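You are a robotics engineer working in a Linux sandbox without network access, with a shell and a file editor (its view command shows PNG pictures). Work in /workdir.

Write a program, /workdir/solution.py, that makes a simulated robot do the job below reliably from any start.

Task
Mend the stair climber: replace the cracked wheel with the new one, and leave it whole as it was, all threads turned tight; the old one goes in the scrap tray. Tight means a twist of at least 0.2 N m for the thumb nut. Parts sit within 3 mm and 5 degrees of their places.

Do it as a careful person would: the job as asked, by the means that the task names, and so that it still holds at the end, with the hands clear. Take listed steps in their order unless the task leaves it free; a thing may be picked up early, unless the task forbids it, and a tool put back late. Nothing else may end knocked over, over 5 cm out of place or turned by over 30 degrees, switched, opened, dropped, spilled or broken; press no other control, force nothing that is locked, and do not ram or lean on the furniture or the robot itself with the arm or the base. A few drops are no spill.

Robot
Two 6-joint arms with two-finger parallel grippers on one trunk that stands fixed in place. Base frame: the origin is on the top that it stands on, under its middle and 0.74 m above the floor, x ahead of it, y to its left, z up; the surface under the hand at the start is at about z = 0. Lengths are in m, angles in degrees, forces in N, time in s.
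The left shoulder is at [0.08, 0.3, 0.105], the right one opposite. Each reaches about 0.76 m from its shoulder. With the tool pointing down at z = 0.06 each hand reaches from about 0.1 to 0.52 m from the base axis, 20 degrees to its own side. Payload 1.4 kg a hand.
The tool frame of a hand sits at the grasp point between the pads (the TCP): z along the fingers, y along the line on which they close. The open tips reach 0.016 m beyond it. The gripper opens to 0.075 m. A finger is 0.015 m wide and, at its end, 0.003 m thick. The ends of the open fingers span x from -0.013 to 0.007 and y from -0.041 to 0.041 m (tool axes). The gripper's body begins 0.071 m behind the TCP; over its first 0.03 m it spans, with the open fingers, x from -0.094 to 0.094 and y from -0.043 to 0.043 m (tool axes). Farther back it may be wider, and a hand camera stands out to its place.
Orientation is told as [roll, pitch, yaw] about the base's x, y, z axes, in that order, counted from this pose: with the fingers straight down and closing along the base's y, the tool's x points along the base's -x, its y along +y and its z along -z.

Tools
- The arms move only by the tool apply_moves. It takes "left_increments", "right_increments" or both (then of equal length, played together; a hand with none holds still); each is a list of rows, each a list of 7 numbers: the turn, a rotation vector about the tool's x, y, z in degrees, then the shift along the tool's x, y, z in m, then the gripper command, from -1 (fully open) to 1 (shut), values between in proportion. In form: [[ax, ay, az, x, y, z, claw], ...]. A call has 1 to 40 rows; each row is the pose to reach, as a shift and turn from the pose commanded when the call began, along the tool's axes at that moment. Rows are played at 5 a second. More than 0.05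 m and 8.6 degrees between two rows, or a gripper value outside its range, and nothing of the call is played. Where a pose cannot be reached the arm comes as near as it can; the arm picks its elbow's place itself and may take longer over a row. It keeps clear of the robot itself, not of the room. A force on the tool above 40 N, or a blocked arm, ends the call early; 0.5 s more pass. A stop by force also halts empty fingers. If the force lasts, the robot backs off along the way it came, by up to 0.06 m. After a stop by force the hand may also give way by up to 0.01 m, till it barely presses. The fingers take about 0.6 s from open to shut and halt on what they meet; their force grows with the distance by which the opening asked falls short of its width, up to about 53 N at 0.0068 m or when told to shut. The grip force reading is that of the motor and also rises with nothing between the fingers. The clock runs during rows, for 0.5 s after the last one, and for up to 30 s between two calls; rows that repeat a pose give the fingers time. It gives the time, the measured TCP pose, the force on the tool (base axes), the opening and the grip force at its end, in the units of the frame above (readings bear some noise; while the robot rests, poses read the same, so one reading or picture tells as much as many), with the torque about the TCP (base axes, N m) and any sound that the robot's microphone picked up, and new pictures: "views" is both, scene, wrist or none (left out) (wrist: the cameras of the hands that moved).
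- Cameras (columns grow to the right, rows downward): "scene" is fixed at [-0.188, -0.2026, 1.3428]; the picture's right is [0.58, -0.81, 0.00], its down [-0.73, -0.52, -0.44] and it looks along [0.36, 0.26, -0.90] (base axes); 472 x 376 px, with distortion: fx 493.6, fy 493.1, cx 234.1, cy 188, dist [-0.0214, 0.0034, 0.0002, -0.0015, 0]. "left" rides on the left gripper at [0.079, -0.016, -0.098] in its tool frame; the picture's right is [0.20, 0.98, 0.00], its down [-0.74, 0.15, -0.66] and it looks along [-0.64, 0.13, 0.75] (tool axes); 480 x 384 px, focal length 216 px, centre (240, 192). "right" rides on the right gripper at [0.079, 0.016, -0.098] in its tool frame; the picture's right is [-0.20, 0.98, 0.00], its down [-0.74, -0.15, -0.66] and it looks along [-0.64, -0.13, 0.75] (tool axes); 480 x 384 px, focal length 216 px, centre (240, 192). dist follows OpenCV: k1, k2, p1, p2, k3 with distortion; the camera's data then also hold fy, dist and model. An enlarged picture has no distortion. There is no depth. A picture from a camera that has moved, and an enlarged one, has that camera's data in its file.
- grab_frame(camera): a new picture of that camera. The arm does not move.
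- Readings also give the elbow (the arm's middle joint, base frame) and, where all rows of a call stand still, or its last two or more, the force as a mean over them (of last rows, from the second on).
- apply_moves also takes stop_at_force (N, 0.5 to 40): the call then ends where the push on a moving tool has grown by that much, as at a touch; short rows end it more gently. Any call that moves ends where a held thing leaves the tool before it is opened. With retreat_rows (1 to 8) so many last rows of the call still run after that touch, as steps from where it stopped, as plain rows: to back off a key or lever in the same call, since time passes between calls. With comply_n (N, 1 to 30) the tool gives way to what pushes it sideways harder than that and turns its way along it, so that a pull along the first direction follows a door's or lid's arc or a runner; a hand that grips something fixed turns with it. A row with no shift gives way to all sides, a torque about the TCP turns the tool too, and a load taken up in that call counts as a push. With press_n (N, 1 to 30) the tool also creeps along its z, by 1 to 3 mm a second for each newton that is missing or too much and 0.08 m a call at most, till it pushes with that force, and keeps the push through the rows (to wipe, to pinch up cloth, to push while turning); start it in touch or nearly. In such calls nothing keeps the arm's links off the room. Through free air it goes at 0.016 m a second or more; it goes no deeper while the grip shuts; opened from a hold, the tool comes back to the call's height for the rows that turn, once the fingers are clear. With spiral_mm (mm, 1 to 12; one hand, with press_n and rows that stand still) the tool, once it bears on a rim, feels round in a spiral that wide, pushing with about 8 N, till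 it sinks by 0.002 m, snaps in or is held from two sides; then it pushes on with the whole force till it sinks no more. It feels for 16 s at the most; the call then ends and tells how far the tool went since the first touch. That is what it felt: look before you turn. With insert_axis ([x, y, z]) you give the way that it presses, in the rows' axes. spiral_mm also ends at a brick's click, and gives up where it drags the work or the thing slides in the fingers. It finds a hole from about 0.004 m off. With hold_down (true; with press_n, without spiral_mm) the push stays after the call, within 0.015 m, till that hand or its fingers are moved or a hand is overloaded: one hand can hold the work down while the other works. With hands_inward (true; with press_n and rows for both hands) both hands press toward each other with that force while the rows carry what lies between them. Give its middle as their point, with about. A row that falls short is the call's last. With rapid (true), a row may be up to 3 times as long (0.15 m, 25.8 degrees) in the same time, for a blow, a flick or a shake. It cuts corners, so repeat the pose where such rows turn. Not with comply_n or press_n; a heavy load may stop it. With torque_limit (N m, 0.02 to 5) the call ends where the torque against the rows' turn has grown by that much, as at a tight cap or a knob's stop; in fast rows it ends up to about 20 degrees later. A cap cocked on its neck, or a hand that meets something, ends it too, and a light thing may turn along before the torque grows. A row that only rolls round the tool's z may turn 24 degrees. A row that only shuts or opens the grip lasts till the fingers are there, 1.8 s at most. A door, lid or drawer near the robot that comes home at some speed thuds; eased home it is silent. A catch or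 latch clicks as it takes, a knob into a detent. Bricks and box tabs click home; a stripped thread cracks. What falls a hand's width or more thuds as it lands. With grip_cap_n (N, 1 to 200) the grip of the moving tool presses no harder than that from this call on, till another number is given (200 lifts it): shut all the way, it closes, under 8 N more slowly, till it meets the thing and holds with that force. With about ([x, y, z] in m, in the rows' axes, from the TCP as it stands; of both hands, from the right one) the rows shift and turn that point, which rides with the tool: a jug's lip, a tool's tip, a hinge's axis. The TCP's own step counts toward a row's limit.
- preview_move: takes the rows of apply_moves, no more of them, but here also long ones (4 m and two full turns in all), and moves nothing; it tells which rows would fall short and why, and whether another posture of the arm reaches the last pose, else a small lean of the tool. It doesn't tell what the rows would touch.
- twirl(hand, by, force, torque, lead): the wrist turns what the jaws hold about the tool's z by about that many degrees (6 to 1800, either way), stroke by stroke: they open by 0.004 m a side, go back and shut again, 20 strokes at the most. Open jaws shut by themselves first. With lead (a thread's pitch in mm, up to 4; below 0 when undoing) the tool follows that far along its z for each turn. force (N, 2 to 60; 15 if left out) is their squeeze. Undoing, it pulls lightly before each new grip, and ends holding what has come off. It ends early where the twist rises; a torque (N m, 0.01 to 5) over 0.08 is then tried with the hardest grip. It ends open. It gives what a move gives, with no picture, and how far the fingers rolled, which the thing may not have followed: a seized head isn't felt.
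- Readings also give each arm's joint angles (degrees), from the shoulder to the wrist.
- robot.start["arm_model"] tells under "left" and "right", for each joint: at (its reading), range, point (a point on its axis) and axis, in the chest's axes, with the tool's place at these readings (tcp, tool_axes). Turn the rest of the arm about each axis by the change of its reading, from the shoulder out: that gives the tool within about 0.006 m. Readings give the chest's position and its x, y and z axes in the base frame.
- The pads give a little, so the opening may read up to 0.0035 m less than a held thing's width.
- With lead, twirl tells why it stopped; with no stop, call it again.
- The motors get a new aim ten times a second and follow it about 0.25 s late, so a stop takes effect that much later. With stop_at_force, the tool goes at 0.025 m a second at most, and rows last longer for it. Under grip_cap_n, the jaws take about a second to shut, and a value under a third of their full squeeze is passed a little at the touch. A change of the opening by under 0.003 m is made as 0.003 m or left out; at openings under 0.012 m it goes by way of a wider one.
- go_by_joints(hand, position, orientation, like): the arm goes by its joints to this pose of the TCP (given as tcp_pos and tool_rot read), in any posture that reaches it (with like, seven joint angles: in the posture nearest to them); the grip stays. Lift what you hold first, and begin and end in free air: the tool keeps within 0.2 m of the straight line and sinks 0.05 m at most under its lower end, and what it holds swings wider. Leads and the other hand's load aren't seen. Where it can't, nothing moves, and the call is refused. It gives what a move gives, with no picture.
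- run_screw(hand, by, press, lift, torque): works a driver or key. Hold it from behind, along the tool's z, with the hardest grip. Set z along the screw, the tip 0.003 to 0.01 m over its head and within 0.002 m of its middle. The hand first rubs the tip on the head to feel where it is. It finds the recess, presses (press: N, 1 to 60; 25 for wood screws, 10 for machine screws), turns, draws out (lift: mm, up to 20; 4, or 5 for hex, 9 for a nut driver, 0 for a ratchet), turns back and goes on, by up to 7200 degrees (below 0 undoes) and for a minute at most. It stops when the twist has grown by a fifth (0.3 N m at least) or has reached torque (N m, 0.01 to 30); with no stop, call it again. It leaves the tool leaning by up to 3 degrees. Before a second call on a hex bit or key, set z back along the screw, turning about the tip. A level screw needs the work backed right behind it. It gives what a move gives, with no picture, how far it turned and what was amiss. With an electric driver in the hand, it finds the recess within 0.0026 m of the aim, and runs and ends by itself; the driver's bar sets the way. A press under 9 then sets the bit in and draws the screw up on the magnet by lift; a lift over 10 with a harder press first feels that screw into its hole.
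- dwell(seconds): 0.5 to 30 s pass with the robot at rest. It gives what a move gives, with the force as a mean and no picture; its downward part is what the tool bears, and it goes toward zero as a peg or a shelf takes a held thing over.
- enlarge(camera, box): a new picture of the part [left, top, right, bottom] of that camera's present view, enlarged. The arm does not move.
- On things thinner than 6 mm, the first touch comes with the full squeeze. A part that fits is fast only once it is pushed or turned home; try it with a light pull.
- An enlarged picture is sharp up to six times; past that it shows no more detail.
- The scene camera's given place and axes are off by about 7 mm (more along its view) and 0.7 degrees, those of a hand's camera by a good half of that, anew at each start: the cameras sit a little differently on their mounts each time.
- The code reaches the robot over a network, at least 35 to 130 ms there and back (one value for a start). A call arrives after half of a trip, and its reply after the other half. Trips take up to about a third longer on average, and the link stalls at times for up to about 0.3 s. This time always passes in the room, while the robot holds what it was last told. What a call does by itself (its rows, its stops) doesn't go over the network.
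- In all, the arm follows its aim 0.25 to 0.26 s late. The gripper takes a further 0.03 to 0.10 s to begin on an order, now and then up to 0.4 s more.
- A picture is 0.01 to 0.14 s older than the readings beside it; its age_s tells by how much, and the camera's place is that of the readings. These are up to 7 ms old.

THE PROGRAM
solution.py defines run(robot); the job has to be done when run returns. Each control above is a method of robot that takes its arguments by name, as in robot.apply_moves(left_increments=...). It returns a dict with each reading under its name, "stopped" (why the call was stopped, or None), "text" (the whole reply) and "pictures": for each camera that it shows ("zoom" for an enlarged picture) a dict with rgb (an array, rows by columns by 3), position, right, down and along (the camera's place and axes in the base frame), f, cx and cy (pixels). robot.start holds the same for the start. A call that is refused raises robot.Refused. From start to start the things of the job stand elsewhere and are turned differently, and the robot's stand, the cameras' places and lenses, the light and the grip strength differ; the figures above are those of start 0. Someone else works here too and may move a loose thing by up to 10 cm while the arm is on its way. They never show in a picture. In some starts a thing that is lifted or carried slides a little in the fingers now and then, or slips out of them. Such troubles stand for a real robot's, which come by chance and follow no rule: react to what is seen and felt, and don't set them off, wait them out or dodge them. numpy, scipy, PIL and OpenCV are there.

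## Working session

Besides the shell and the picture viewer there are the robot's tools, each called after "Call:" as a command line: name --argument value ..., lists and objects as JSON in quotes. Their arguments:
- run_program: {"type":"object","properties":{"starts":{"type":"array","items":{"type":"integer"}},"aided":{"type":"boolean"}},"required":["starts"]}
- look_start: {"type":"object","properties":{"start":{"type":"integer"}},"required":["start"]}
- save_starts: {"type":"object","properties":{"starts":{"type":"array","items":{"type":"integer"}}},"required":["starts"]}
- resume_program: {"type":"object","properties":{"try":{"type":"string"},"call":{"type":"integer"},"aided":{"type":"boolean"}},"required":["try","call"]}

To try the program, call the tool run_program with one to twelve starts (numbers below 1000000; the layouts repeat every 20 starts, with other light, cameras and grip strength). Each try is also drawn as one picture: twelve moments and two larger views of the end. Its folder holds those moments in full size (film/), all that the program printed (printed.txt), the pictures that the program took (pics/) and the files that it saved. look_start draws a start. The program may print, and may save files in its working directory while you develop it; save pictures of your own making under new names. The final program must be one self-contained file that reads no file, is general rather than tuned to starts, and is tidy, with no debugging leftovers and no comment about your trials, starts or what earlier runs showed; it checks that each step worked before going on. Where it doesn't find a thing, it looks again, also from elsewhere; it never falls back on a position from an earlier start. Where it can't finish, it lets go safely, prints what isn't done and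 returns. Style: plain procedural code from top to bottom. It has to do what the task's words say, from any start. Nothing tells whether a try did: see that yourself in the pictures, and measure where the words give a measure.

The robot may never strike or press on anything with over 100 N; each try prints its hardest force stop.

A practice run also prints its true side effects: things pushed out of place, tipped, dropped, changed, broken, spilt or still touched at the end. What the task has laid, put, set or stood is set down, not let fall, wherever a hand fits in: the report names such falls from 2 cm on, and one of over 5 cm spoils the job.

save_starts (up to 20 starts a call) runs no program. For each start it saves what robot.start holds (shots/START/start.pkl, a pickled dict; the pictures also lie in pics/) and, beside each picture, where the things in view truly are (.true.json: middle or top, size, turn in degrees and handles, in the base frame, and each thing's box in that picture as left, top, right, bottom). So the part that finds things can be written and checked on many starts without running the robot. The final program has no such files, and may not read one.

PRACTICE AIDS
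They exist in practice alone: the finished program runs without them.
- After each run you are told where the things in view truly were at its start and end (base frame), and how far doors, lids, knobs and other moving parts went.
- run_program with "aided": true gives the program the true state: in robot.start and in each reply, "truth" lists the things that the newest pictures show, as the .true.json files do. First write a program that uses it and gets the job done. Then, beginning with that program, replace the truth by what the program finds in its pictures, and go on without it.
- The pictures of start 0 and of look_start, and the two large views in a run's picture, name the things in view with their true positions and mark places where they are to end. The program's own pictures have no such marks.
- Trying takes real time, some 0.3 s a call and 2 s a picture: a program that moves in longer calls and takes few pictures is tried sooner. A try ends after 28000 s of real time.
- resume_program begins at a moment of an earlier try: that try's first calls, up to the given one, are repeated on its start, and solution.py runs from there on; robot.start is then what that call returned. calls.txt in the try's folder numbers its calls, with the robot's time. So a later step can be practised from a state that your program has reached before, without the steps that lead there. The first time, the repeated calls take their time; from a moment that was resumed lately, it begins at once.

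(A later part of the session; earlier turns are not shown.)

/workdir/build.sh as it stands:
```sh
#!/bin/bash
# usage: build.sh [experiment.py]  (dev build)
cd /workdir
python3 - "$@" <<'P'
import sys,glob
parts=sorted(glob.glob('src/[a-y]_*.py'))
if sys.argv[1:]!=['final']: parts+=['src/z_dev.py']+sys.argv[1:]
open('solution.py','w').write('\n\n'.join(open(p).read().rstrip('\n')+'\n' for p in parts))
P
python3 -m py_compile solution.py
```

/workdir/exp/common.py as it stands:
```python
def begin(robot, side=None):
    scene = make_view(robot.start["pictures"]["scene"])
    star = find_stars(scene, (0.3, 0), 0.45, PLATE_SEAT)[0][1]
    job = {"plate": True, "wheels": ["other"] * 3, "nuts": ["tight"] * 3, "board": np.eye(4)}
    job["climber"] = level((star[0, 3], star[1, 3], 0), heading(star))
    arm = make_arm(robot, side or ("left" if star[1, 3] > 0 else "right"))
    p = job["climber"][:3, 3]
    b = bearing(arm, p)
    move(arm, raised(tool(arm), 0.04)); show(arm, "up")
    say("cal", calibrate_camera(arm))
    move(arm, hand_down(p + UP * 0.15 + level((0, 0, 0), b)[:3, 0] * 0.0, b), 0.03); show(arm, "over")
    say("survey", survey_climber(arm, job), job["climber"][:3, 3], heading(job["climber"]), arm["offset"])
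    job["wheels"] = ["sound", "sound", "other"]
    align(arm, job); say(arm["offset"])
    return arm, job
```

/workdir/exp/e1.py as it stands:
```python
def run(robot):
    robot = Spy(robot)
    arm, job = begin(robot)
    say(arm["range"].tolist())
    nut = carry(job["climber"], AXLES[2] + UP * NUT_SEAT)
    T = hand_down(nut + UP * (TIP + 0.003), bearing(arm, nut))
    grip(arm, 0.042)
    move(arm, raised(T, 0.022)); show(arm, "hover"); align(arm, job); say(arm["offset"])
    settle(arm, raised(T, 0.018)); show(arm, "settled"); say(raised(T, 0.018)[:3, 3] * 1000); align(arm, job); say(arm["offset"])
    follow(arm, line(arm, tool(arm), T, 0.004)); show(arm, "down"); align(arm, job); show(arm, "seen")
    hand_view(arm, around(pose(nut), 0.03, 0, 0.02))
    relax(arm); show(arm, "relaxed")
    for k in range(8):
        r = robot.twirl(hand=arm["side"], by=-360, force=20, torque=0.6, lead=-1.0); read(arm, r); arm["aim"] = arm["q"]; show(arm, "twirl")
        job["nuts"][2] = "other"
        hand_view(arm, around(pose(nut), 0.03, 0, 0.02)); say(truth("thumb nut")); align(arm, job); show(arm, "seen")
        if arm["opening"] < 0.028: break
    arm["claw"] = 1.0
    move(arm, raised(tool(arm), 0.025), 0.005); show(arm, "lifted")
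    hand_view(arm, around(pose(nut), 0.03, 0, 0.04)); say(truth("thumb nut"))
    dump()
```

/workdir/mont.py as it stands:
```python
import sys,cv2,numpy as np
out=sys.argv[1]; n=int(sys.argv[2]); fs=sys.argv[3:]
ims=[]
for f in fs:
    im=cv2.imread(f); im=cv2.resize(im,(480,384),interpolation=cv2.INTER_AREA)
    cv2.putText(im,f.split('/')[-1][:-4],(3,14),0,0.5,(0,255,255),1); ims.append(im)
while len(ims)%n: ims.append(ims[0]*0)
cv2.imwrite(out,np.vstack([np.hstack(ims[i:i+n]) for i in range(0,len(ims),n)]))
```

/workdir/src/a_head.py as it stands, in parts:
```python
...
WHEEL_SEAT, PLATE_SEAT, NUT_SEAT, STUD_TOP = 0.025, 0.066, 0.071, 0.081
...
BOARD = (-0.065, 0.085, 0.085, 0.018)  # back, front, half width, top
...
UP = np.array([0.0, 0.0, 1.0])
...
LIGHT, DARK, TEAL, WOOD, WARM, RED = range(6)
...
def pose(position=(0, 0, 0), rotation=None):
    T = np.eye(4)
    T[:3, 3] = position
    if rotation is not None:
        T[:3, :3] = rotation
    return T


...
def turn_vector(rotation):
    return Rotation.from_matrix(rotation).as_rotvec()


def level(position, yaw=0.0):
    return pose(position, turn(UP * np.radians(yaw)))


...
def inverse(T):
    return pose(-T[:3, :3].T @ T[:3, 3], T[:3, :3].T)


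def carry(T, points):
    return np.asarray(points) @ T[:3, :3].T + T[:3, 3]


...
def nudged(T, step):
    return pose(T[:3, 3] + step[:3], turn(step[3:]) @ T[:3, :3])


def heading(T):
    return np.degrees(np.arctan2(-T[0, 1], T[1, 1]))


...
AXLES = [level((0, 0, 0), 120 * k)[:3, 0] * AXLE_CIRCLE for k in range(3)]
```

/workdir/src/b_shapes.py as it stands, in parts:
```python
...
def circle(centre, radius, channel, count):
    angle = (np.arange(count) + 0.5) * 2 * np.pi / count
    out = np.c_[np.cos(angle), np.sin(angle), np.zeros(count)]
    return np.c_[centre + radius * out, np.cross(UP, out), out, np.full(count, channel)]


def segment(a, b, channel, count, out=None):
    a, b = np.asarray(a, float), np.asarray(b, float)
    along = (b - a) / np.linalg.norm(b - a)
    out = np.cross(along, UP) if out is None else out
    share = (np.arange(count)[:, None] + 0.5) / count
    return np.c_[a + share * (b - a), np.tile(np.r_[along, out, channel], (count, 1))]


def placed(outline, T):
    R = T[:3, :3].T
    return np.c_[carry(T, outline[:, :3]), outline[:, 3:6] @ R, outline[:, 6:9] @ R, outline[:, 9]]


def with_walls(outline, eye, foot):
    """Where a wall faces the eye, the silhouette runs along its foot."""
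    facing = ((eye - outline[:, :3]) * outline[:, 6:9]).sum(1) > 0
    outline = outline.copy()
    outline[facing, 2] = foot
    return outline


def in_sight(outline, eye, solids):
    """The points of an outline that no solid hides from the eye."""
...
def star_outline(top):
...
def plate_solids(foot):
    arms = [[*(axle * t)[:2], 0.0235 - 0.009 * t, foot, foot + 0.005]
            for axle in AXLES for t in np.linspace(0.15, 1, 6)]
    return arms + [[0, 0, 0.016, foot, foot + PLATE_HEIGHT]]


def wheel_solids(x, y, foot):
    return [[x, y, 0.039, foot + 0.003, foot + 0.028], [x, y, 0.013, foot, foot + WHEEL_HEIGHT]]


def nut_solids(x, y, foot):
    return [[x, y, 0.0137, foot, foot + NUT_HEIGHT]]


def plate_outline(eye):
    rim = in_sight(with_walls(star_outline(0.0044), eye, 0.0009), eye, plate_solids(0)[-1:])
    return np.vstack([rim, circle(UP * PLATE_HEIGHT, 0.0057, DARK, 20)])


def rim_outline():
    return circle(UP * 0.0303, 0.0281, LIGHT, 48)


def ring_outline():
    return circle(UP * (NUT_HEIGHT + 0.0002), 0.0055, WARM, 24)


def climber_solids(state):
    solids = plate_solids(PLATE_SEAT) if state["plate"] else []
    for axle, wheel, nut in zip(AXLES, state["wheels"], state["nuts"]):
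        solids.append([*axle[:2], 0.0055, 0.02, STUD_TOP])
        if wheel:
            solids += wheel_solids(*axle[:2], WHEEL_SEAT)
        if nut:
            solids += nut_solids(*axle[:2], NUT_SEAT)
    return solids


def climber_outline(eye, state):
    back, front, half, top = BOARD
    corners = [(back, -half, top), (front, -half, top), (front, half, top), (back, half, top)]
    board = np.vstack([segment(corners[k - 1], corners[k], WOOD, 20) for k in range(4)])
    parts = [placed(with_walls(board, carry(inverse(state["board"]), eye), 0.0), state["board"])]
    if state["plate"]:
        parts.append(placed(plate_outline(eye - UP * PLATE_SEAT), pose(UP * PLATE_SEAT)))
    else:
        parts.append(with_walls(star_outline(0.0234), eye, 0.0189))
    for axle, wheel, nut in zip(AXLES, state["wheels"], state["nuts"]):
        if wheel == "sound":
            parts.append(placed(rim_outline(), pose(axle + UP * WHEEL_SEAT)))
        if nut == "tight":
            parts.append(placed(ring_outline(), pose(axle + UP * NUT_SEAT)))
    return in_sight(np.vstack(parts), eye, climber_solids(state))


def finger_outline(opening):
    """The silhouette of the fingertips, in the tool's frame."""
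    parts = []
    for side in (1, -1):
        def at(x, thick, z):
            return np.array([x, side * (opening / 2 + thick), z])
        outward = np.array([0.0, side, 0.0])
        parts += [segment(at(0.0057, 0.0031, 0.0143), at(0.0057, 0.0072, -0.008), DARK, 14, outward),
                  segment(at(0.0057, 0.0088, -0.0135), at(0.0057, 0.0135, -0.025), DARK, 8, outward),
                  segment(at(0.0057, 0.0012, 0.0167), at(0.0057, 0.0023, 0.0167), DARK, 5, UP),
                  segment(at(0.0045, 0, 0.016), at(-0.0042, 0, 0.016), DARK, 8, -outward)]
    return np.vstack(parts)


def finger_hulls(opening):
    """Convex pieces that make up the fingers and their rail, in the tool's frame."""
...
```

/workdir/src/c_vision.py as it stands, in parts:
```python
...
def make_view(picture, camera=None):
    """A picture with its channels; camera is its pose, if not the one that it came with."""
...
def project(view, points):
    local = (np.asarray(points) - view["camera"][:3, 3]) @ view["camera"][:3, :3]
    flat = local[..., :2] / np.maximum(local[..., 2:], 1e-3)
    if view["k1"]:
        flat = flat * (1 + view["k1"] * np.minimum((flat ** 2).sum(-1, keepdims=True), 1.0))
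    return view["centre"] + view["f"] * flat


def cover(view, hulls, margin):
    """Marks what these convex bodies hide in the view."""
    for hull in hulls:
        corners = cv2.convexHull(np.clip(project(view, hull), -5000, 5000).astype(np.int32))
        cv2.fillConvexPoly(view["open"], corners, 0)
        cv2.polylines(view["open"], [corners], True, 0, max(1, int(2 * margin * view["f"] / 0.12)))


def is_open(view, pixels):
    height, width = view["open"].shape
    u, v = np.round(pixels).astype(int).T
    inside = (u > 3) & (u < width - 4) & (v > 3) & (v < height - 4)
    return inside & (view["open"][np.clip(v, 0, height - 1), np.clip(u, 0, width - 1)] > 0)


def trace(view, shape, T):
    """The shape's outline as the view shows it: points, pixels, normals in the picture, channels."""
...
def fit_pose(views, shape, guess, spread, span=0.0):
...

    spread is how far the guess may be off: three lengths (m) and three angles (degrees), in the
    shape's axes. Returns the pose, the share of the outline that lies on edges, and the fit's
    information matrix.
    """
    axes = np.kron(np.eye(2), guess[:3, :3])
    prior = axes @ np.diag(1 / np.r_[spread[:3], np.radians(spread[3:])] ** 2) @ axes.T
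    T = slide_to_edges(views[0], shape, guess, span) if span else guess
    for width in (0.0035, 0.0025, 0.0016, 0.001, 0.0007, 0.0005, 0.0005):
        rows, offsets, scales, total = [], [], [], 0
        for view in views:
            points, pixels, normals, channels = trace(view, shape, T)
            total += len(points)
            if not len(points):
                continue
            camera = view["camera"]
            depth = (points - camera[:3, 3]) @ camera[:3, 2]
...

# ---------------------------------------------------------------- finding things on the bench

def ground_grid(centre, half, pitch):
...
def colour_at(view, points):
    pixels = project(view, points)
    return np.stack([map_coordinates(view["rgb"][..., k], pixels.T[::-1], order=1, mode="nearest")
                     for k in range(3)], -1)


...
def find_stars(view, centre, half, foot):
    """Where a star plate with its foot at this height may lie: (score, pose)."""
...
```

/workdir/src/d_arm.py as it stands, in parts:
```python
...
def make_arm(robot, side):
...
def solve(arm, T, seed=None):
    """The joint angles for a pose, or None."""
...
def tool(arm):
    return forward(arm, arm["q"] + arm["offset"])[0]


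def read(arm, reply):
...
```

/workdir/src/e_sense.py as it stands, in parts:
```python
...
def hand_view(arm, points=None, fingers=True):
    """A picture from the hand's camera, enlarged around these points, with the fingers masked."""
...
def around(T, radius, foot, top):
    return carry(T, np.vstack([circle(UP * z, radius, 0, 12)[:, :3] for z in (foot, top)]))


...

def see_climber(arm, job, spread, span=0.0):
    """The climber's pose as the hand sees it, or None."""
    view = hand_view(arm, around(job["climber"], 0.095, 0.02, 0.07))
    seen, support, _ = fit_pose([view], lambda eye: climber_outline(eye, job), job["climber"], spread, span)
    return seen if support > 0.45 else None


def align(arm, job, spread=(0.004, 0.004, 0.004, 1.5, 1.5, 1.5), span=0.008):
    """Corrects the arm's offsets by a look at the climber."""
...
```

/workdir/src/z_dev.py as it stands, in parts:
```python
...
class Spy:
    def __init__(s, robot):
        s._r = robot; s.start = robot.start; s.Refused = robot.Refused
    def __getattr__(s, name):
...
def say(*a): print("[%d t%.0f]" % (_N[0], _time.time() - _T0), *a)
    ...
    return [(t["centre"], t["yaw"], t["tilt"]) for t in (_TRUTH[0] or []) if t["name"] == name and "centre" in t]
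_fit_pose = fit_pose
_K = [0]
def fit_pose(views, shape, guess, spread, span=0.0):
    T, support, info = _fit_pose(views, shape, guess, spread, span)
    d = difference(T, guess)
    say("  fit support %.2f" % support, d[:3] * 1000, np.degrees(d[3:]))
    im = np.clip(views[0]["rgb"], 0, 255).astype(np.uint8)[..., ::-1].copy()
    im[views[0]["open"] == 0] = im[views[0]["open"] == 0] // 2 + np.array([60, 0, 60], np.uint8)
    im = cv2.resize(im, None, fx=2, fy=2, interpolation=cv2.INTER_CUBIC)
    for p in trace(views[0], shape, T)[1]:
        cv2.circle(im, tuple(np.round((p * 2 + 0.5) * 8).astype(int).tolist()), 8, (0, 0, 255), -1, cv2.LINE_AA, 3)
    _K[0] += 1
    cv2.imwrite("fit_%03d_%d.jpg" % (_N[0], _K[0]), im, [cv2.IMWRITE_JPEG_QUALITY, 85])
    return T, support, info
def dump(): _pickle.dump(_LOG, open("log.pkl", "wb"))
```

View /workdir/tmp/m.png

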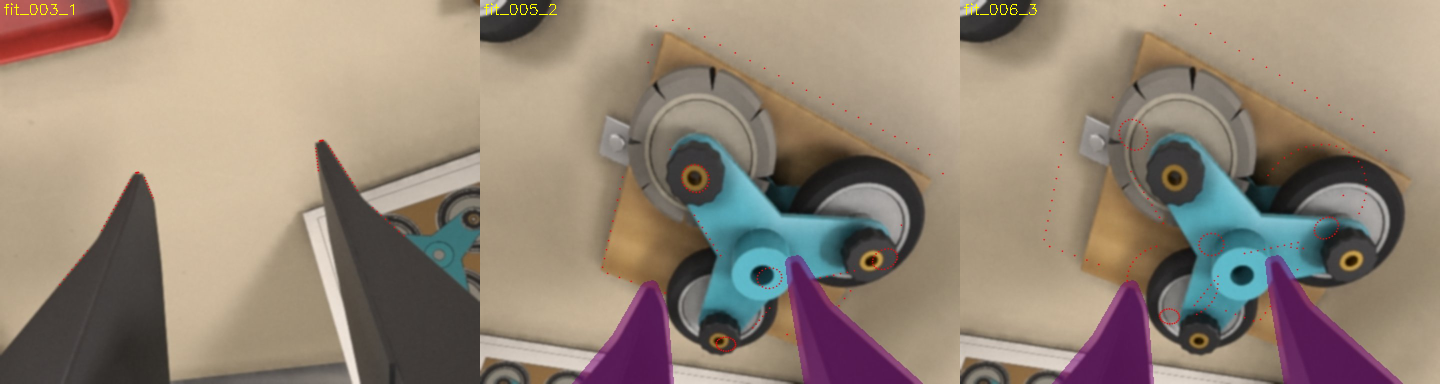

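```bash
cd /workdir && ls runs/011_start4/pics | grep png | tr '\n' ' '; cat runs/011_start4/pics/005_zoom.json; head -8 runs/011_start4/calls.txt | cut -c1-200
python3 - <<'P'
import re
s=open('/workdir/src/b_shapes.py').read()
old=s[s.index('def climber_solids'):s.index('def finger_outline')]
new='''def climber_outline(eye, state):
    """The outline of the climber with the parts that are on it now."""
    back, front, half, top = BOARD
    corners = [(back, -half, top), (front, -half, top), (front, half, top), (back, half, top)]
    board = np.vstack([segment(corners[k - 1], corners[k], WOOD, 20) for k in range(4)])
    lower, upper, solids = [placed(with_walls(board, eye, 0.0), state["board"])], [np.zeros((0, 10))], []
    for axle, wheel, nut in zip(AXLES, state["wheels"], state["nuts"]):
        solids.append([*axle[:2], 0.005, 0.02, STUD_TOP])
        if wheel:
            solids += wheel_solids(*axle[:2], WHEEL_SEAT)
        if wheel == "sound":
            lower.append(placed(rim_outline(), pose(axle + UP * WHEEL_SEAT)))
        if nut:
            solids += nut_solids(*axle[:2], NUT_SEAT)
        if nut == "tight":
            upper.append(placed(ring_outline(), pose(axle + UP * NUT_SEAT)))
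    if state["plate"]:
        upper.append(placed(plate_outline(eye - UP * PLATE_SEAT), pose(UP * PLATE_SEAT)))
    else:
        lower.append(with_walls(star_outline(0.0234), eye, 0.0189))
    plate = plate_solids(PLATE_SEAT) if state["plate"] else []
    return np.vstack([in_sight(np.vstack(lower), eye, solids + plate), in_sight(np.vstack(upper), eye, solids)])


'''
open('/workdir/src/b_shapes.py','w').write(s.replace(old,new))
P
cat > off.py <<'EOF'
"""offline helpers"""
import glob, pickle, json, cv2, numpy as np, os
for p in sorted(glob.glob('/workdir/src/[a-y]_*.py')): exec(open(p).read())
np.set_printoptions(precision=2, suppress=True, linewidth=200)
def pic(path):
    d=json.load(open(path[:-4]+'.json')); d['rgb']=cv2.imread(path)[...,::-1].copy(); return d
class Fake: pass
def load(run):
    run=glob.glob('/workdir/runs/'+run+'*')[0]
    log=pickle.load(open(run+'/log.pkl','rb'))
    n=int(run.split('start')[-1])
    st=pickle.load(open(run+'/start.pkl','rb')) if os.path.exists(run+'/start.pkl') else pickle.load(open('/workdir/shots/%d/start.pkl'%n,'rb'))
    r=Fake(); r.start=st; r.log=log; r.dir=run
    return r
def at_call(r,arm,n):
    """arm state and picture at call n"""
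    for name,k,rep in r.log[:n]:
        if arm['side']+'_tcp_pos' in rep: last=rep
    read(arm,last)
    return pic(glob.glob(r.dir+'/pics/%03d_*.png'%n)[0])
def draw(view,shape,T,name,k=2):
    im=np.clip(view['rgb'],0,255).astype(np.uint8)[...,::-1].copy()
    im[view['open']==0]=im[view['open']==0]//2+np.array([60,0,60],np.uint8)
    im=cv2.resize(im,None,fx=k,fy=k,interpolation=cv2.INTER_CUBIC)
    for p in trace(view,shape,T)[1]: cv2.circle(im,tuple(np.round((p*k+(k-1)/2)*8).astype(int).tolist()),10,(0,0,255),-1,cv2.LINE_AA,3)
    cv2.imwrite(name,im)
EOF
sed -i 's/^def dump(): .*/def dump(): _pickle.dump(_LOG, open("log.pkl", "wb"))/; s/s._r = robot; s.start = robot.start; s.Refused = robot.Refused/s._r = robot; s.start = robot.start; s.Refused = robot.Refused; _pickle.dump(dict(robot.start), open("start.pkl", "wb"))/' src/z_dev.py
sed -i 's/for width in (0.0035, 0.0025, 0.0016, 0.001, 0.0007, 0.0005, 0.0005):/widths = [0.01, 0.007, 0.005, 0.0035, 0.0025, 0.0016, 0.001, 0.0007, 0.0005, 0.0005]\n    for width in [w for w in widths if w <= max(0.0035, 0.6 * max(spread[:3]))]:/' src/c_vision.py
cat > t.py <<'EOF'
from off import *
import time
r=load('011'); arm=make_arm(r,'right')
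p=at_call(r,arm,3); T=tool(arm); v=make_view(p,T@arm['mount']); o=finger_outline(arm['opening'])
seen,s,_=fit_pose([v],lambda e:o,T,[0.005]*3+[0.4]*3,span=0.012); arm['mount']=inverse(seen)@v['camera']
job = {"plate": True, "wheels": ["other"] * 3, "nuts": ["tight"] * 3, "board": np.eye(4),'climber':level((0.32,-0.11,0))}
for n in (5,9,13,15):
    p=at_call(r,arm,n); v=make_view(p,tool(arm)@arm['mount']); cover(v,[carry(tool(arm),h) for h in finger_hulls(arm['opening'])],0.0012)
    sh=lambda e:climber_outline(e,job)
    t=time.time()
    seen,s,_=fit_pose([v],sh,job['climber'],[0.02]*3+[5]*3,span=0.04)
    print(n,s,seen[:3,3]*1000,np.degrees(turn_vector(seen[:3,:3])),time.time()-t)
    draw(v,sh,seen,'tmp/f%d.png'%n)
EOF
python3 t.py; python3 mont.py tmp/m.png 4 tmp/f5.png tmp/f9.png tmp/f13.png tmp/f15.png
```

```text
000_left.png 000_right.png 000_scene.png 003_zoom.png 006_zoom.png 007_zoom.png 010_zoom.png 016_zoom.png 018_zoom.png 019_zoom.png 023_zoom.png 024_zoom.png 026_zoom.png 1 2.1 s apply_moves
2 3.7 s apply_moves
3 3.8 s enlarge
4 6.2 s apply_moves
5 6.2 s enlarge
6 6.4 s enlarge
7 8.0 s apply_moves
8 9.8 s apply_movescat: runs/011_start4/pics/005_zoom.json: No such file or directory
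Traceback (most recent call last):
  File "/workdir/t.py", line 8, in <module>
    p=at_call(r,arm,n); v=make_view(p,tool(arm)@arm['mount']); cover(v,[carry(tool(arm),h) for h in finger_hulls(arm['opening'])],0.0012)
  File "/workdir/off.py", line 20, in at_call
    return pic(glob.glob(r.dir+'/pics/%03d_*.png'%n)[0])
               ~~~~~~~~~~~~~~~~~~~~~~~~~~~~~~~~~~~~~^^^
IndexError: list index out of range
[ WARN:0@0.006] global loadsave.cpp:275 findDecoder imread_('tmp/f5.png'): can't open/read file: check file path/integrity
Traceback (most recent call last):
  File "/workdir/mont.py", line 5, in <module>
    im=cv2.imread(f); im=cv2.resize(im,(480,384),interpolation=cv2.INTER_AREA)
                         ~~~~~~~~~~^^^^^^^^^^^^^^^^^^^^^^^^^^^^^^^^^^^^^^^^^^^
cv2.error: OpenCV(4.12.0) /io/opencv/modules/imgproc/src/resize.cpp:4208: error: (-215:Assertion failed) !ssize.empty() in function 'resize'
```

View /workdir/tmp/m.png

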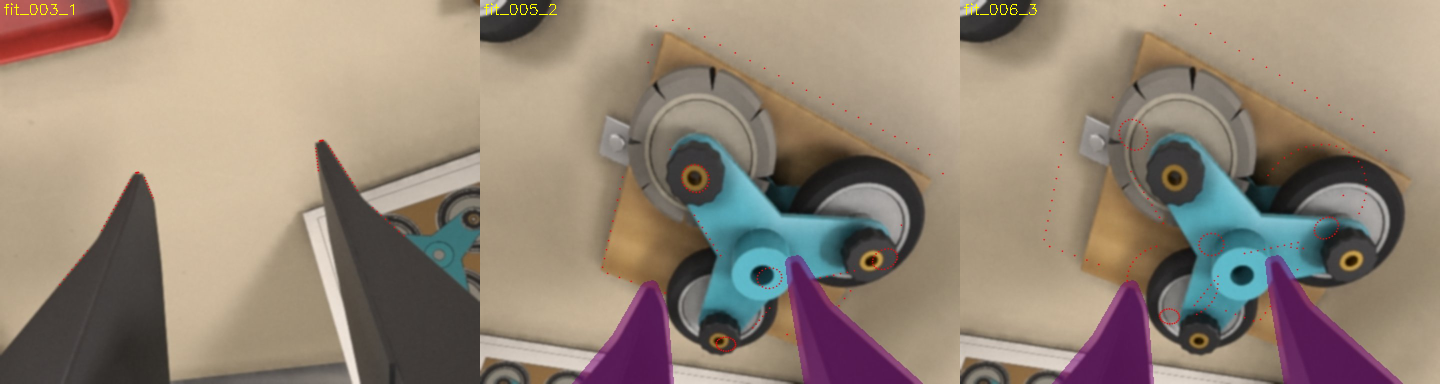

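```bash
cd /workdir && python3 - <<'P'
s=open('off.py').read()
s=s.replace("    return pic(glob.glob(r.dir+'/pics/%03d_*.png'%n)[0])","    k=sum(name in('enlarge','grab_frame') for name,_,_ in r.log[:n])\n    return pic([f for f in sorted(glob.glob(r.dir+'/pics/*.png'),key=lambda f:int(os.path.basename(f).split('_')[0])) if not os.path.basename(f).startswith('000')][k-1])")
open('off.py','w').write(s)
P
python3 t.py; python3 mont.py tmp/m.png 4 tmp/f5.png tmp/f9.png tmp/f13.png tmp/f15.png
```

```text
5 0.2676767676767677 [332.97 -72.56  17.84] [ 2.28 -2.83  0.71] 0.05706429481506348
9 0.7419354838709677 [336.69 -78.29   3.44] [ 2.62 -2.28  0.41] 0.04936957359313965
13 0.3732394366197183 [335.34 -78.12   0.96] [-3.37 -0.   -0.81] 0.04953622817993164
15 0.6985294117647058 [335.28 -77.19   2.09] [ 2.77 -2.23  0.6 ] 0.04704093933105469
```

View /workdir/tmp/m.png

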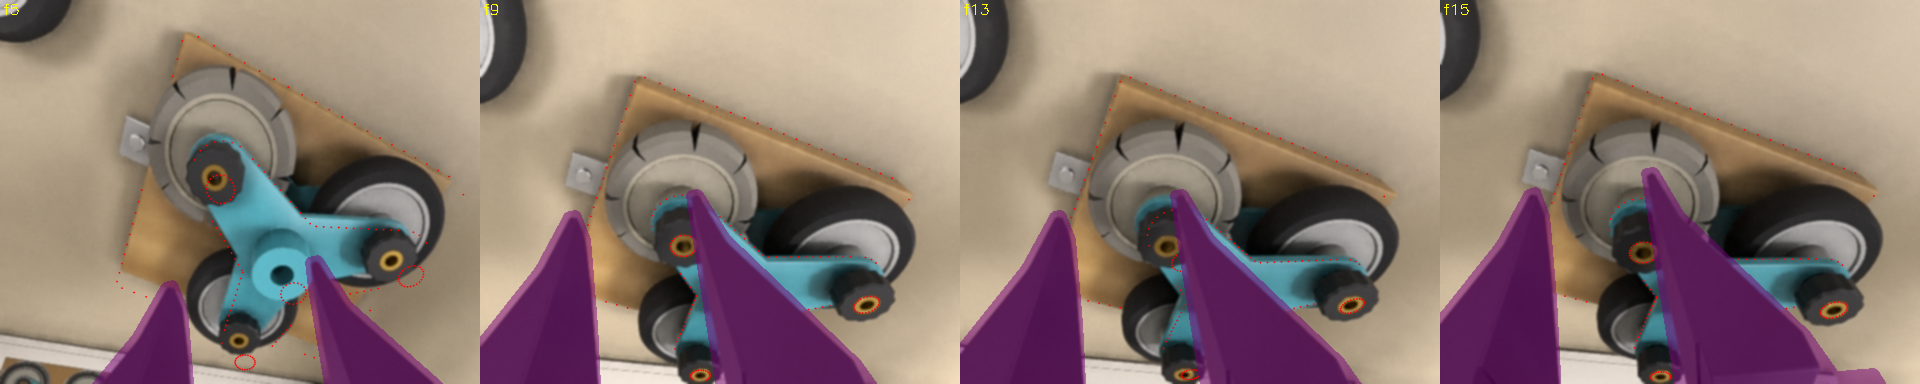

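```bash
cd /workdir && python3 - <<'P'
s=open('src/b_shapes.py').read()
s=s.replace('''    lower, upper, solids = [placed(with_walls(board, eye, 0.0), state["board"])], [np.zeros((0, 10))], []
''','''    lower, upper, solids = [with_walls(board, eye, 0.0)], [np.zeros((0, 10))], []
''')
open('src/b_shapes.py','w').write(s)
s=open('src/c_vision.py').read()
s=s.replace('''# ---------------------------------------------------------------- finding things on the bench
''','''def best_fit(view, shape, guess, spread, span, enough):
    """Fits from the guess and, till the support is enough, from guesses around it: pose, support."""
    axes = np.kron(np.eye(2), guess[:3, :3])
    size = np.r_[spread[:3], np.radians(spread[3:])]
    changes = [np.zeros(6)] + [sign * np.eye(6)[k] for k in (2, 3, 4, 5) for sign in (1, -1)]
    best = (guess, 0.0)
    for change in changes:
        T, support, _ = fit_pose([view], shape, nudged(guess, axes @ (0.7 * change * size)), spread, span)
        if support > best[1]:
            best = (T, support)
        if support > enough:
            break
    return best


# ---------------------------------------------------------------- finding things on the bench
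''')
open('src/c_vision.py','w').write(s)
s=open('src/e_sense.py').read()
s=s[:s.index('def see_climber')]+'''def align(arm, job):
    """Corrects the arm's offsets by a look at the climber."""
    view = hand_view(arm, around(job["climber"], 0.095, 0.02, 0.07))
    for spread, span in (([0.004] * 3 + [1.5] * 3, 0.008), ([0.012] * 3 + [4] * 3, 0.025)):
        seen, support = best_fit(view, lambda eye: climber_outline(eye, job), job["climber"], spread, span, 0.65)
        if support > 0.5:
            arm["offset"] = solve(arm, job["climber"] @ inverse(seen) @ tool(arm), arm["q"]) - arm["q"]
            return True
    return False


def recognise_climber(view, job, near):
    """The whole climber's pose in a view that is only roughly placed, or None."""
    for _, star in find_stars(view, near, 0.08, PLATE_SEAT)[:2]:
        plate, _ = best_fit(view, plate_outline, star, [0.012] * 3 + [4] * 3, 0.006, 0.75)
        fits = [best_fit(view, lambda eye: climber_outline(eye, job), plate @ level(-UP * PLATE_SEAT, 120 * k),
                         [0.006] * 3 + [3] * 3, 0.0, 0.7) for k in range(3)]
        seen, support = max(fits, key=lambda fit: fit[1])
        if support > 0.6:
            return seen
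    return None


def tyre_brightness(view, job, climber, axle):
    tyre = circle(axle + UP * (WHEEL_SEAT + 0.029), 0.0335, 0, 60)
    points = carry(climber, in_sight(tyre, carry(inverse(climber), view["camera"][:3, 3]), climber_solids(job))[:, :3])
    points = points[is_open(view, project(view, points))]
    return np.median(colour_at(view, points).mean(1)) if len(points) > 8 else np.nan


def survey_climber(arm, job):
    """Measures the climber's place and tells the cracked wheel, with its worn pale tyre, from the black ones."""
    view = hand_view(arm, around(job["climber"], 0.12, 0.02, 0.07))
    seen = recognise_climber(view, job, job["climber"][:2, 3])
    if seen is None:
        return False
    tyres = np.array([tyre_brightness(view, job, seen, axle) for axle in AXLES])
    if np.isnan(tyres).any() or tyres.max() < 1.4 * np.median(tyres):
        return False
    job["axle"] = int(np.argmax(tyres))
    job["wheels"] = ["cracked" if k == job["axle"] else "sound" for k in range(3)]

    def offsets(place):
        return solve(arm, level((*place[:2], 0), place[2]) @ inverse(seen) @ tool(arm), arm["q"]) - arm["q"]

    # Of the level places on the bench, take the one that needs the least joint offsets.
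    place, steps = np.array([*seen[:2, 3], heading(seen)]), np.diag([0.001, 0.001, 0.2])
    slopes = np.array([offsets(place + step) - offsets(place) for step in steps]).T
    place = place - steps @ np.linalg.lstsq(slopes, offsets(place), rcond=None)[0]
    job["climber"], arm["offset"] = level((*place[:2], 0), place[2]), offsets(place)
    return True
'''
open('src/e_sense.py','w').write(s)
s=open('src/b_shapes.py').read()
old=s[s.index('def climber_outline'):s.index('def finger_outline')]
new='''def climber_solids(state, with_plate=True):
    solids = plate_solids(PLATE_SEAT) if state["plate"] and with_plate else []
    for axle, wheel, nut in zip(AXLES, state["wheels"], state["nuts"]):
        solids.append([*axle[:2], 0.005, 0.02, STUD_TOP])
        if wheel:
            solids += wheel_solids(*axle[:2], WHEEL_SEAT)
        if nut:
            solids += nut_solids(*axle[:2], NUT_SEAT)
    return solids


def climber_outline(eye, state):
    """The outline of the climber with the parts that are on it now."""
    back, front, half, top = BOARD
    corners = [(back, -half, top), (front, -half, top), (front, half, top), (back, half, top)]
    board = np.vstack([segment(corners[k - 1], corners[k], WOOD, 20) for k in range(4)])
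    lower, upper = [with_walls(board, eye, 0.0)], [np.zeros((0, 10))]
    for axle, wheel, nut in zip(AXLES, state["wheels"], state["nuts"]):
        if wheel == "sound":
            lower.append(placed(rim_outline(), pose(axle + UP * WHEEL_SEAT)))
        if nut == "tight":
            upper.append(placed(ring_outline(), pose(axle + UP * NUT_SEAT)))
    if state["plate"]:
        upper.append(placed(plate_outline(eye - UP * PLATE_SEAT), pose(UP * PLATE_SEAT)))
    else:
        lower.append(with_walls(star_outline(0.0234), eye, 0.0189))
    return np.vstack([in_sight(np.vstack(lower), eye, climber_solids(state)),
                      in_sight(np.vstack(upper), eye, climber_solids(state, with_plate=False))])


'''
s=s.replace(old,new).replace("[[x, y, 0.039, foot + 0.003, foot + 0.028]","[[x, y, 0.039, foot + 0.003, foot + 0.028]")
open('src/b_shapes.py','w').write(s)
s=open('src/z_dev.py').read()
s=s.replace('''_fit_pose = fit_pose
_K = [0]
def fit_pose(views, shape, guess, spread, span=0.0):
    T, support, info = _fit_pose(views, shape, guess, spread, span)
''','''_best_fit = best_fit
_K = [0]
def best_fit(view, shape, guess, spread, span, enough):
    T, support = _best_fit(view, shape, guess, spread, span, enough)
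    views = [view]
''').replace("return T, support, info","return T, support")
open('src/z_dev.py','w').write(s)
s=open('exp/common.py').read()
s=s.replace('''    job["wheels"] = ["sound", "sound", "other"]
''','''    say(job["wheels"])
''').replace("p + UP * 0.15 + level((0, 0, 0), b)[:3, 0] * 0.0, b)","p + UP * 0.15 + level((0, 0, 0), b)[:3, 0] * 0.03, b)")
open('exp/common.py','w').write(s)
P
cat > t.py <<'EOF'
from off import *
import time
r=load('011'); arm=make_arm(r,'right')
p=at_call(r,arm,3); T=tool(arm); v=make_view(p,T@arm['mount']); o=finger_outline(arm['opening'])
seen,s,_=fit_pose([v],lambda e:o,T,[0.005]*3+[0.4]*3,span=0.012); arm['mount']=inverse(seen)@v['camera']
job = {"plate": True, "wheels": ["other"] * 3, "nuts": ["tight"] * 3, "board": np.eye(4),'climber':level((0.32,-0.11,0))}
for n in (5,9,13,15):
    p=at_call(r,arm,n); v=make_view(p,tool(arm)@arm['mount']); cover(v,[carry(tool(arm),h) for h in finger_hulls(arm['opening'])],0.0012)
    t=time.time()
    seen=recognise_climber(v,job,(0.32,-0.11))
    if seen is None: print(n,None); continue
    print(n,seen[:3,3]*1000,np.degrees(turn_vector(seen[:3,:3])),time.time()-t,[tyre_brightness(v,job,seen,a) for a in AXLES])
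    draw(v,lambda e:climber_outline(e,job),seen,'tmp/f%d.png'%n)
EOF
python3 t.py; ./build.sh exp/common.py exp/e1.py
```

```text
5 [334.36 -74.31   0.19] [ 2.81 -1.68  0.68] 0.29249119758605957 [np.float32(45.360542), np.float32(42.36525), np.float32(111.95102)]
9 None
13 None
15 None
```

Call:
run_program --starts '[4]' --aided true

```text
start 4: the program ran to its end; ended at 292 s after 38 calls; force stops 0; side effects: sw carrier is still touched; picture: runs/012_start4/film.png
truly, at the start (base frame, m): wheel middle [0.275, -0.266, 0.02], turned 58.0 degrees; wheel middle [0.389, -0.09, 0.045], turned -90.0 degrees; wheel middle [0.308, -0.043, 0.045], turned -90.0 degrees; star plate middle [0.348, -0.09, 0.08], turned -90.0 degrees; thumb nut middle [0.389, -0.09, 0.078], turned -90.0 degrees; thumb nut middle [0.308, -0.043, 0.078], turned -90.0 degrees; thumb nut middle [0.308, -0.137, 0.078], turned -90.0 degrees; cracked wheel middle [0.308, -0.137, 0.045], turned -90.0 degrees; scrap tray top [0.33, -0.425, 0.004], turned -90.0 degrees; scrap tray middle [0.33, -0.425, 0.018], turned -90.0 degrees; stock carton middle [0.475, 0.475, 0.025], turned -91.0 degrees; stock carton middle [0.285, 0.475, 0.025], turned -89.0 degrees; leaflet middle [0.59, -0.049, 0.133], turned -76.0 degrees; stock carton middle [0.665, 0.475, 0.025], turned -89.0 degrees; stock carton middle [0.475, -0.655, 0.025], turned -89.0 degrees; stock carton middle [0.285, -0.655, 0.025], turned -91.0 degrees
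truly, at the end (base frame, m): wheel middle [0.275, -0.266, 0.02], turned 58.0 degrees; wheel middle [0.389, -0.09, 0.045], turned -90.0 degrees; wheel middle [0.308, -0.043, 0.045], turned -90.0 degrees; star plate middle [0.349, -0.09, 0.08], turned -90.0 degrees; thumb nut middle [0.389, -0.09, 0.078], turned -90.0 degrees; thumb nut middle [0.308, -0.043, 0.078], turned -90.0 degrees; thumb nut middle [0.303, -0.188, 0.008], turned 47.0 degrees; cracked wheel middle [0.308, -0.137, 0.045], turned -90.0 degrees; scrap tray top [0.33, -0.425, 0.004], turned -90.0 degrees; stock carton middle [0.475, 0.475, 0.025], turned -91.0 degrees; stock carton middle [0.285, 0.475, 0.025], turned -89.0 degrees; leaflet middle [0.59, -0.049, 0.133], turned -76.0 degrees; scrap tray middle [0.33, -0.425, 0.018], turned -90.0 degrees; stock carton middle [0.665, 0.475, 0.025], turned -89.0 degrees
6
   [25 twirl] fingers rolled: -360.0 | strokes: 3
[25 t309] twirl tool [ 298.09 -141.6    88.89] yaw 69.4 lean 4.8 w 39.6 F [0.2, 0.7, -0.4] M [0.0, 0.01, -0.08] g 0.0 aim-q [0. 0. 0. 0. 0. 0.] t 177.5
[26 t310] [([0.389, -0.09, 0.078], -90.0, 0), ([0.308, -0.043, 0.078], -90.0, 0), ([0.308, -0.137, 0.082], -135.0, 0)]
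[27 t311]   fit support 0.78 [-0.67 -0.1  -0.39] [-0.08  0.    0.26]
[27 t311] seen tool [ 298.53 -141.5    89.21] yaw 69.2 lean 4.9 w 39.6 F [0.2, 0.7, -0.4] M [0.0, 0.01, -0.08] g 0.0 aim-q [0. 0. 0. 0. 0. 0.] t 177.5
   [28 twirl] fingers rolled: -360.0 | strokes: 3
[28 t367] twirl tool [ 298.3  -141.07   89.43] yaw 56.9 lean 6.2 w 40.3 F [-0.1, 0.5, -1.0] M [0.05, 0.01, 0.03] g 0.0 aim-q [0. 0. 0. 0. 0. 0.] t 214.4
[29 t369] [([0.389, -0.09, 0.078], -90.0, 0), ([0.308, -0.043, 0.078], -90.0, 0), ([0.308, -0.137, 0.083], -137.0, 0)]
[30 t369]   fit support 0.81 [ 0.51 -0.34 -0.09] [ 0.16 -0.08 -0.33]
[30 t369] seen tool [ 298.2  -140.63   89.7 ] yaw 57.2 lean 6.2 w 40.3 F [-0.1, 0.5, -1.0] M [0.05, 0.01, 0.03] g 0.0 aim-q [0. 0. 0. 0. 0. 0.] t 214.4
   [31 twirl] fingers rolled: -360.0 | strokes: 3
[31 t432] twirl tool [ 296.41 -141.83   90.2 ] yaw 46.7 lean 7.0 w 39.3 F [0.3, 0.3, -0.2] M [-0.03, 0.01, -0.02] g 0.2 aim-q [0. 0. 0. 0. 0. 0.] t 251.5
[32 t433] [([0.389, -0.09, 0.078], -90.0, 0), ([0.308, -0.043, 0.078], -90.0, 0), ([0.308, -0.137, 0.084], -148.0, 0)]
[33 t434]   fit support 0.73 [-0.28  0.42 -0.03] [0.02 0.07 0.  ]
[33 t434] seen tool [ 296.58 -142.21   90.22] yaw 46.7 lean 6.9 w 39.3 F [0.3, 0.3, -0.2] M [-0.03, 0.01, -0.02] g 0.2 aim-q [0. 0. 0. 0. 0. 0.] t 251.5
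   [34 twirl] fingers rolled: -270.0 | strokes: 3 | stopped: the grip shut on nothing
[34 t501] twirl tool [ 299.79 -141.31   89.13] yaw -52.4 lean 8.0 w 5.5 F [1.3, 0.6, 2.0] M [0.01, -0.04, 0.02] g 21.2 aim-q [0. 0. 0. 0. 0. 0.] t 290.0
[35 t502] [([0.389, -0.09, 0.078], -90.0, 0), ([0.308, -0.043, 0.078], -90.0, 0), ([0.303, -0.188, 0.008], 47.0, 180)]
[36 t503]   fit support 0.89 [-1.85  0.25 -0.23] [-0.26  0.19  0.39]
[36 t503] seen tool [ 300.99 -141.8    89.06] yaw -52.8 lean 8.0 w 5.5 F [1.3, 0.6, 2.0] M [0.01, -0.04, 0.02] g 21.2 aim-q [0. 0. 0. 0. 0. 0.] t 290.0
[37 t505] lifted tool [ 300.67 -142.97   90.84] yaw -52.5 lean 7.6 w 5.2 F [-4.3, 1.0, -18.5] M [0.5, -0.12, 0.07] g 52.0 aim-q [-0.22 -2.05 -1.69  1.98 -0.73  0.01] t 292.1
[38 t506] [([0.389, -0.09, 0.078], -90.0, 0), ([0.308, -0.043, 0.078], -90.0, 0), ([0.303, -0.188, 0.008], 47.0, 180)]
```

```bash
cd /workdir && head -32 runs/012_start4/printed.txt | cut -c1-220; python3 mont.py tmp/m.png 4 $(ls runs/012_start4/pics/*zoom.png | sed -n '2p;4p;7p;8p;14p;18p;20p;22p')
```

```text
[1 t2] up tool [ 398.5 -294.1  164. ] yaw -0.1 lean 4.2 w 75.0 F [0.0, 0.4, -1.2] M [-0.01, -0.01, 0.01] g 0.0 aim-q [-0.03 -0.9  -0.8   0.65  0.   -0.03] t 2.1
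[3 t4] cal True
[4 t6] over tool [344.4 -86.  150.3] yaw 36.8 lean 3.1 w 50.1 F [-4.3, -3.3, -2.3] M [-0.04, 0.05, -0.03] g 0.0 aim-q [ 0.4   0.9  -0.8  -0.65 -0.1  -0.55] t 6.4
[5 t8]   fit support 0.76 [ 1.64 -0.67 -0.46] [ 2.93 -1.04  0.81]
[5 t8]   fit support 0.98 [ 0.73  0.21 -0.27] [ 0.14 -0.52 -0.04]
[5 t8]   fit support 0.84 [ 0.92 -0.02 -0.19] [-0.03 -0.66 -0.09]
[5 t8]   fit support 0.82 [ 0.92 -0.02 -0.19] [-0.03 -0.66 -0.09]
[5 t8] survey True [ 0.33 -0.09  0.  ] 0.7836655597460326 [-0.06  0.36 -0.26  2.97  1.55 -0.11]
[5 t8] ['sound', 'sound', 'cracked']
[6 t9]   fit support 0.96 [ 0.04 -0.01 -0.07] [-0.04 -0.02 -0.05]
[6 t9] [-0.09  0.35 -0.26  2.97  1.51 -0.18]
[6 t9] [[-148.0, 173.0], [-88.0, 118.0], [2.0, 175.0], [-88.0, 88.0], [2.0, 178.0], [-118.0, 118.0]]
[8 t12] hover tool [ 299.21 -140.4   110.58] yaw 33.8 lean 0.6 w 42.0 F [3.2, 2.0, 1.8] M [-0.05, 0.02, -0.06] g 0.1 aim-q [-0.4  -0.9   0.8  -0.65 -0.6  -0.4 ] t 10.2
[9 t13]   fit support 0.80 [ 0.9  -0.83  0.88] [ 0.12 -0.33 -0.28]
[9 t13] [ 0.05  0.79 -0.6   3.22  1.43 -0.32]
[10 t15] settled tool [ 299.17 -139.4   109.14] yaw 34.0 lean 0.3 w 42.0 F [0.1, 0.1, 2.0] M [0.01, 0.05, 0.01] g 0.1 aim-q [ 0.4   0.9   0.8  -0.65  0.6   0.55] t 12.9
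[10 t15] [ 298.97 -139.09  108.  ]
[11 t16]   fit support 0.80 [-1.11  1.34 -0.7 ] [-0.16  0.01  0.26]
[11 t16] [-0.35  0.66 -0.58  3.24  1.3  -0.46]
[12 t18] down tool [ 299.2  -138.5    90.91] yaw 33.8 lean 0.2 w 42.0 F [0.4, -0.9, 1.1] M [0.01, 0.04, 0.01] g 0.0 aim-q [ 0.39  0.9   0.8  -0.65  0.06  0.38] t 15.0
[13 t19]   fit support 0.78 [ 0.18  0.17 -0.16] [ 0.04 -0.09 -0.04]
[13 t19] seen tool [ 299.19 -138.63   91.14] yaw 33.8 lean 0.1 w 42.0 F [0.4, -0.9, 1.1] M [0.01, 0.04, 0.01] g 0.0 aim-q [ 0.39  0.9   0.8  -0.65  0.06  0.38] t 15.0
[15 t21] relaxed tool [ 299.37 -139.11   91.56] yaw 33.8 lean 0.2 w 42.0 F [0.5, 0.4, -0.3] M [-0.02, -0.01, 0.0] g 0.0 aim-q [ 0.14 -0.06  0.15 -0.19  0.11  0.14] t 16.4
   [16 twirl] fingers rolled: -360.0 | strokes: 4
[16 t91] twirl tool [ 298.72 -140.84   89.72] yaw 20.6 lean 1.0 w 39.0 F [0.3, 0.3, 0.2] M [0.0, -0.04, 0.04] g 0.1 aim-q [0. 0. 0. 0. 0. 0.] t 53.7
[17 t92] [([0.389, -0.09, 0.078], -90.0, 0), ([0.308, -0.043, 0.078], -90.0, 0), ([0.308, -0.137, 0.079], -104.0, 0)]
[18 t93]   fit support 0.75 [ 0.81 -1.59  0.49] [ 0.12  0.04 -0.34]
[18 t93] seen tool [ 298.13 -139.22   89.32] yaw 20.9 lean 0.9 w 39.0 F [0.3, 0.3, 0.2] M [0.0, -0.04, 0.04] g 0.1 aim-q [0. 0. 0. 0. 0. 0.] t 53.7
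   [19 twirl] fingers rolled: -360.0 | strokes: 4
[19 t178] twirl tool [ 299.   -138.53   91.07] yaw 90.7 lean 1.4 w 74.7 F [0.6, -1.6, -0.7] M [0.0, 0.0, 0.02] g 0.0 aim-q [0. 0. 0. 0. 0. 0.] t 105.3
[20 t180] [([0.389, -0.09, 0.078], -90.0, 0), ([0.308, -0.043, 0.078], -90.0, 0), ([0.308, -0.137, 0.08], -118.0, 0)]
[21 t180]   fit support 0.81 [0.1  1.38 0.35] [0.05 0.02 0.14]
```

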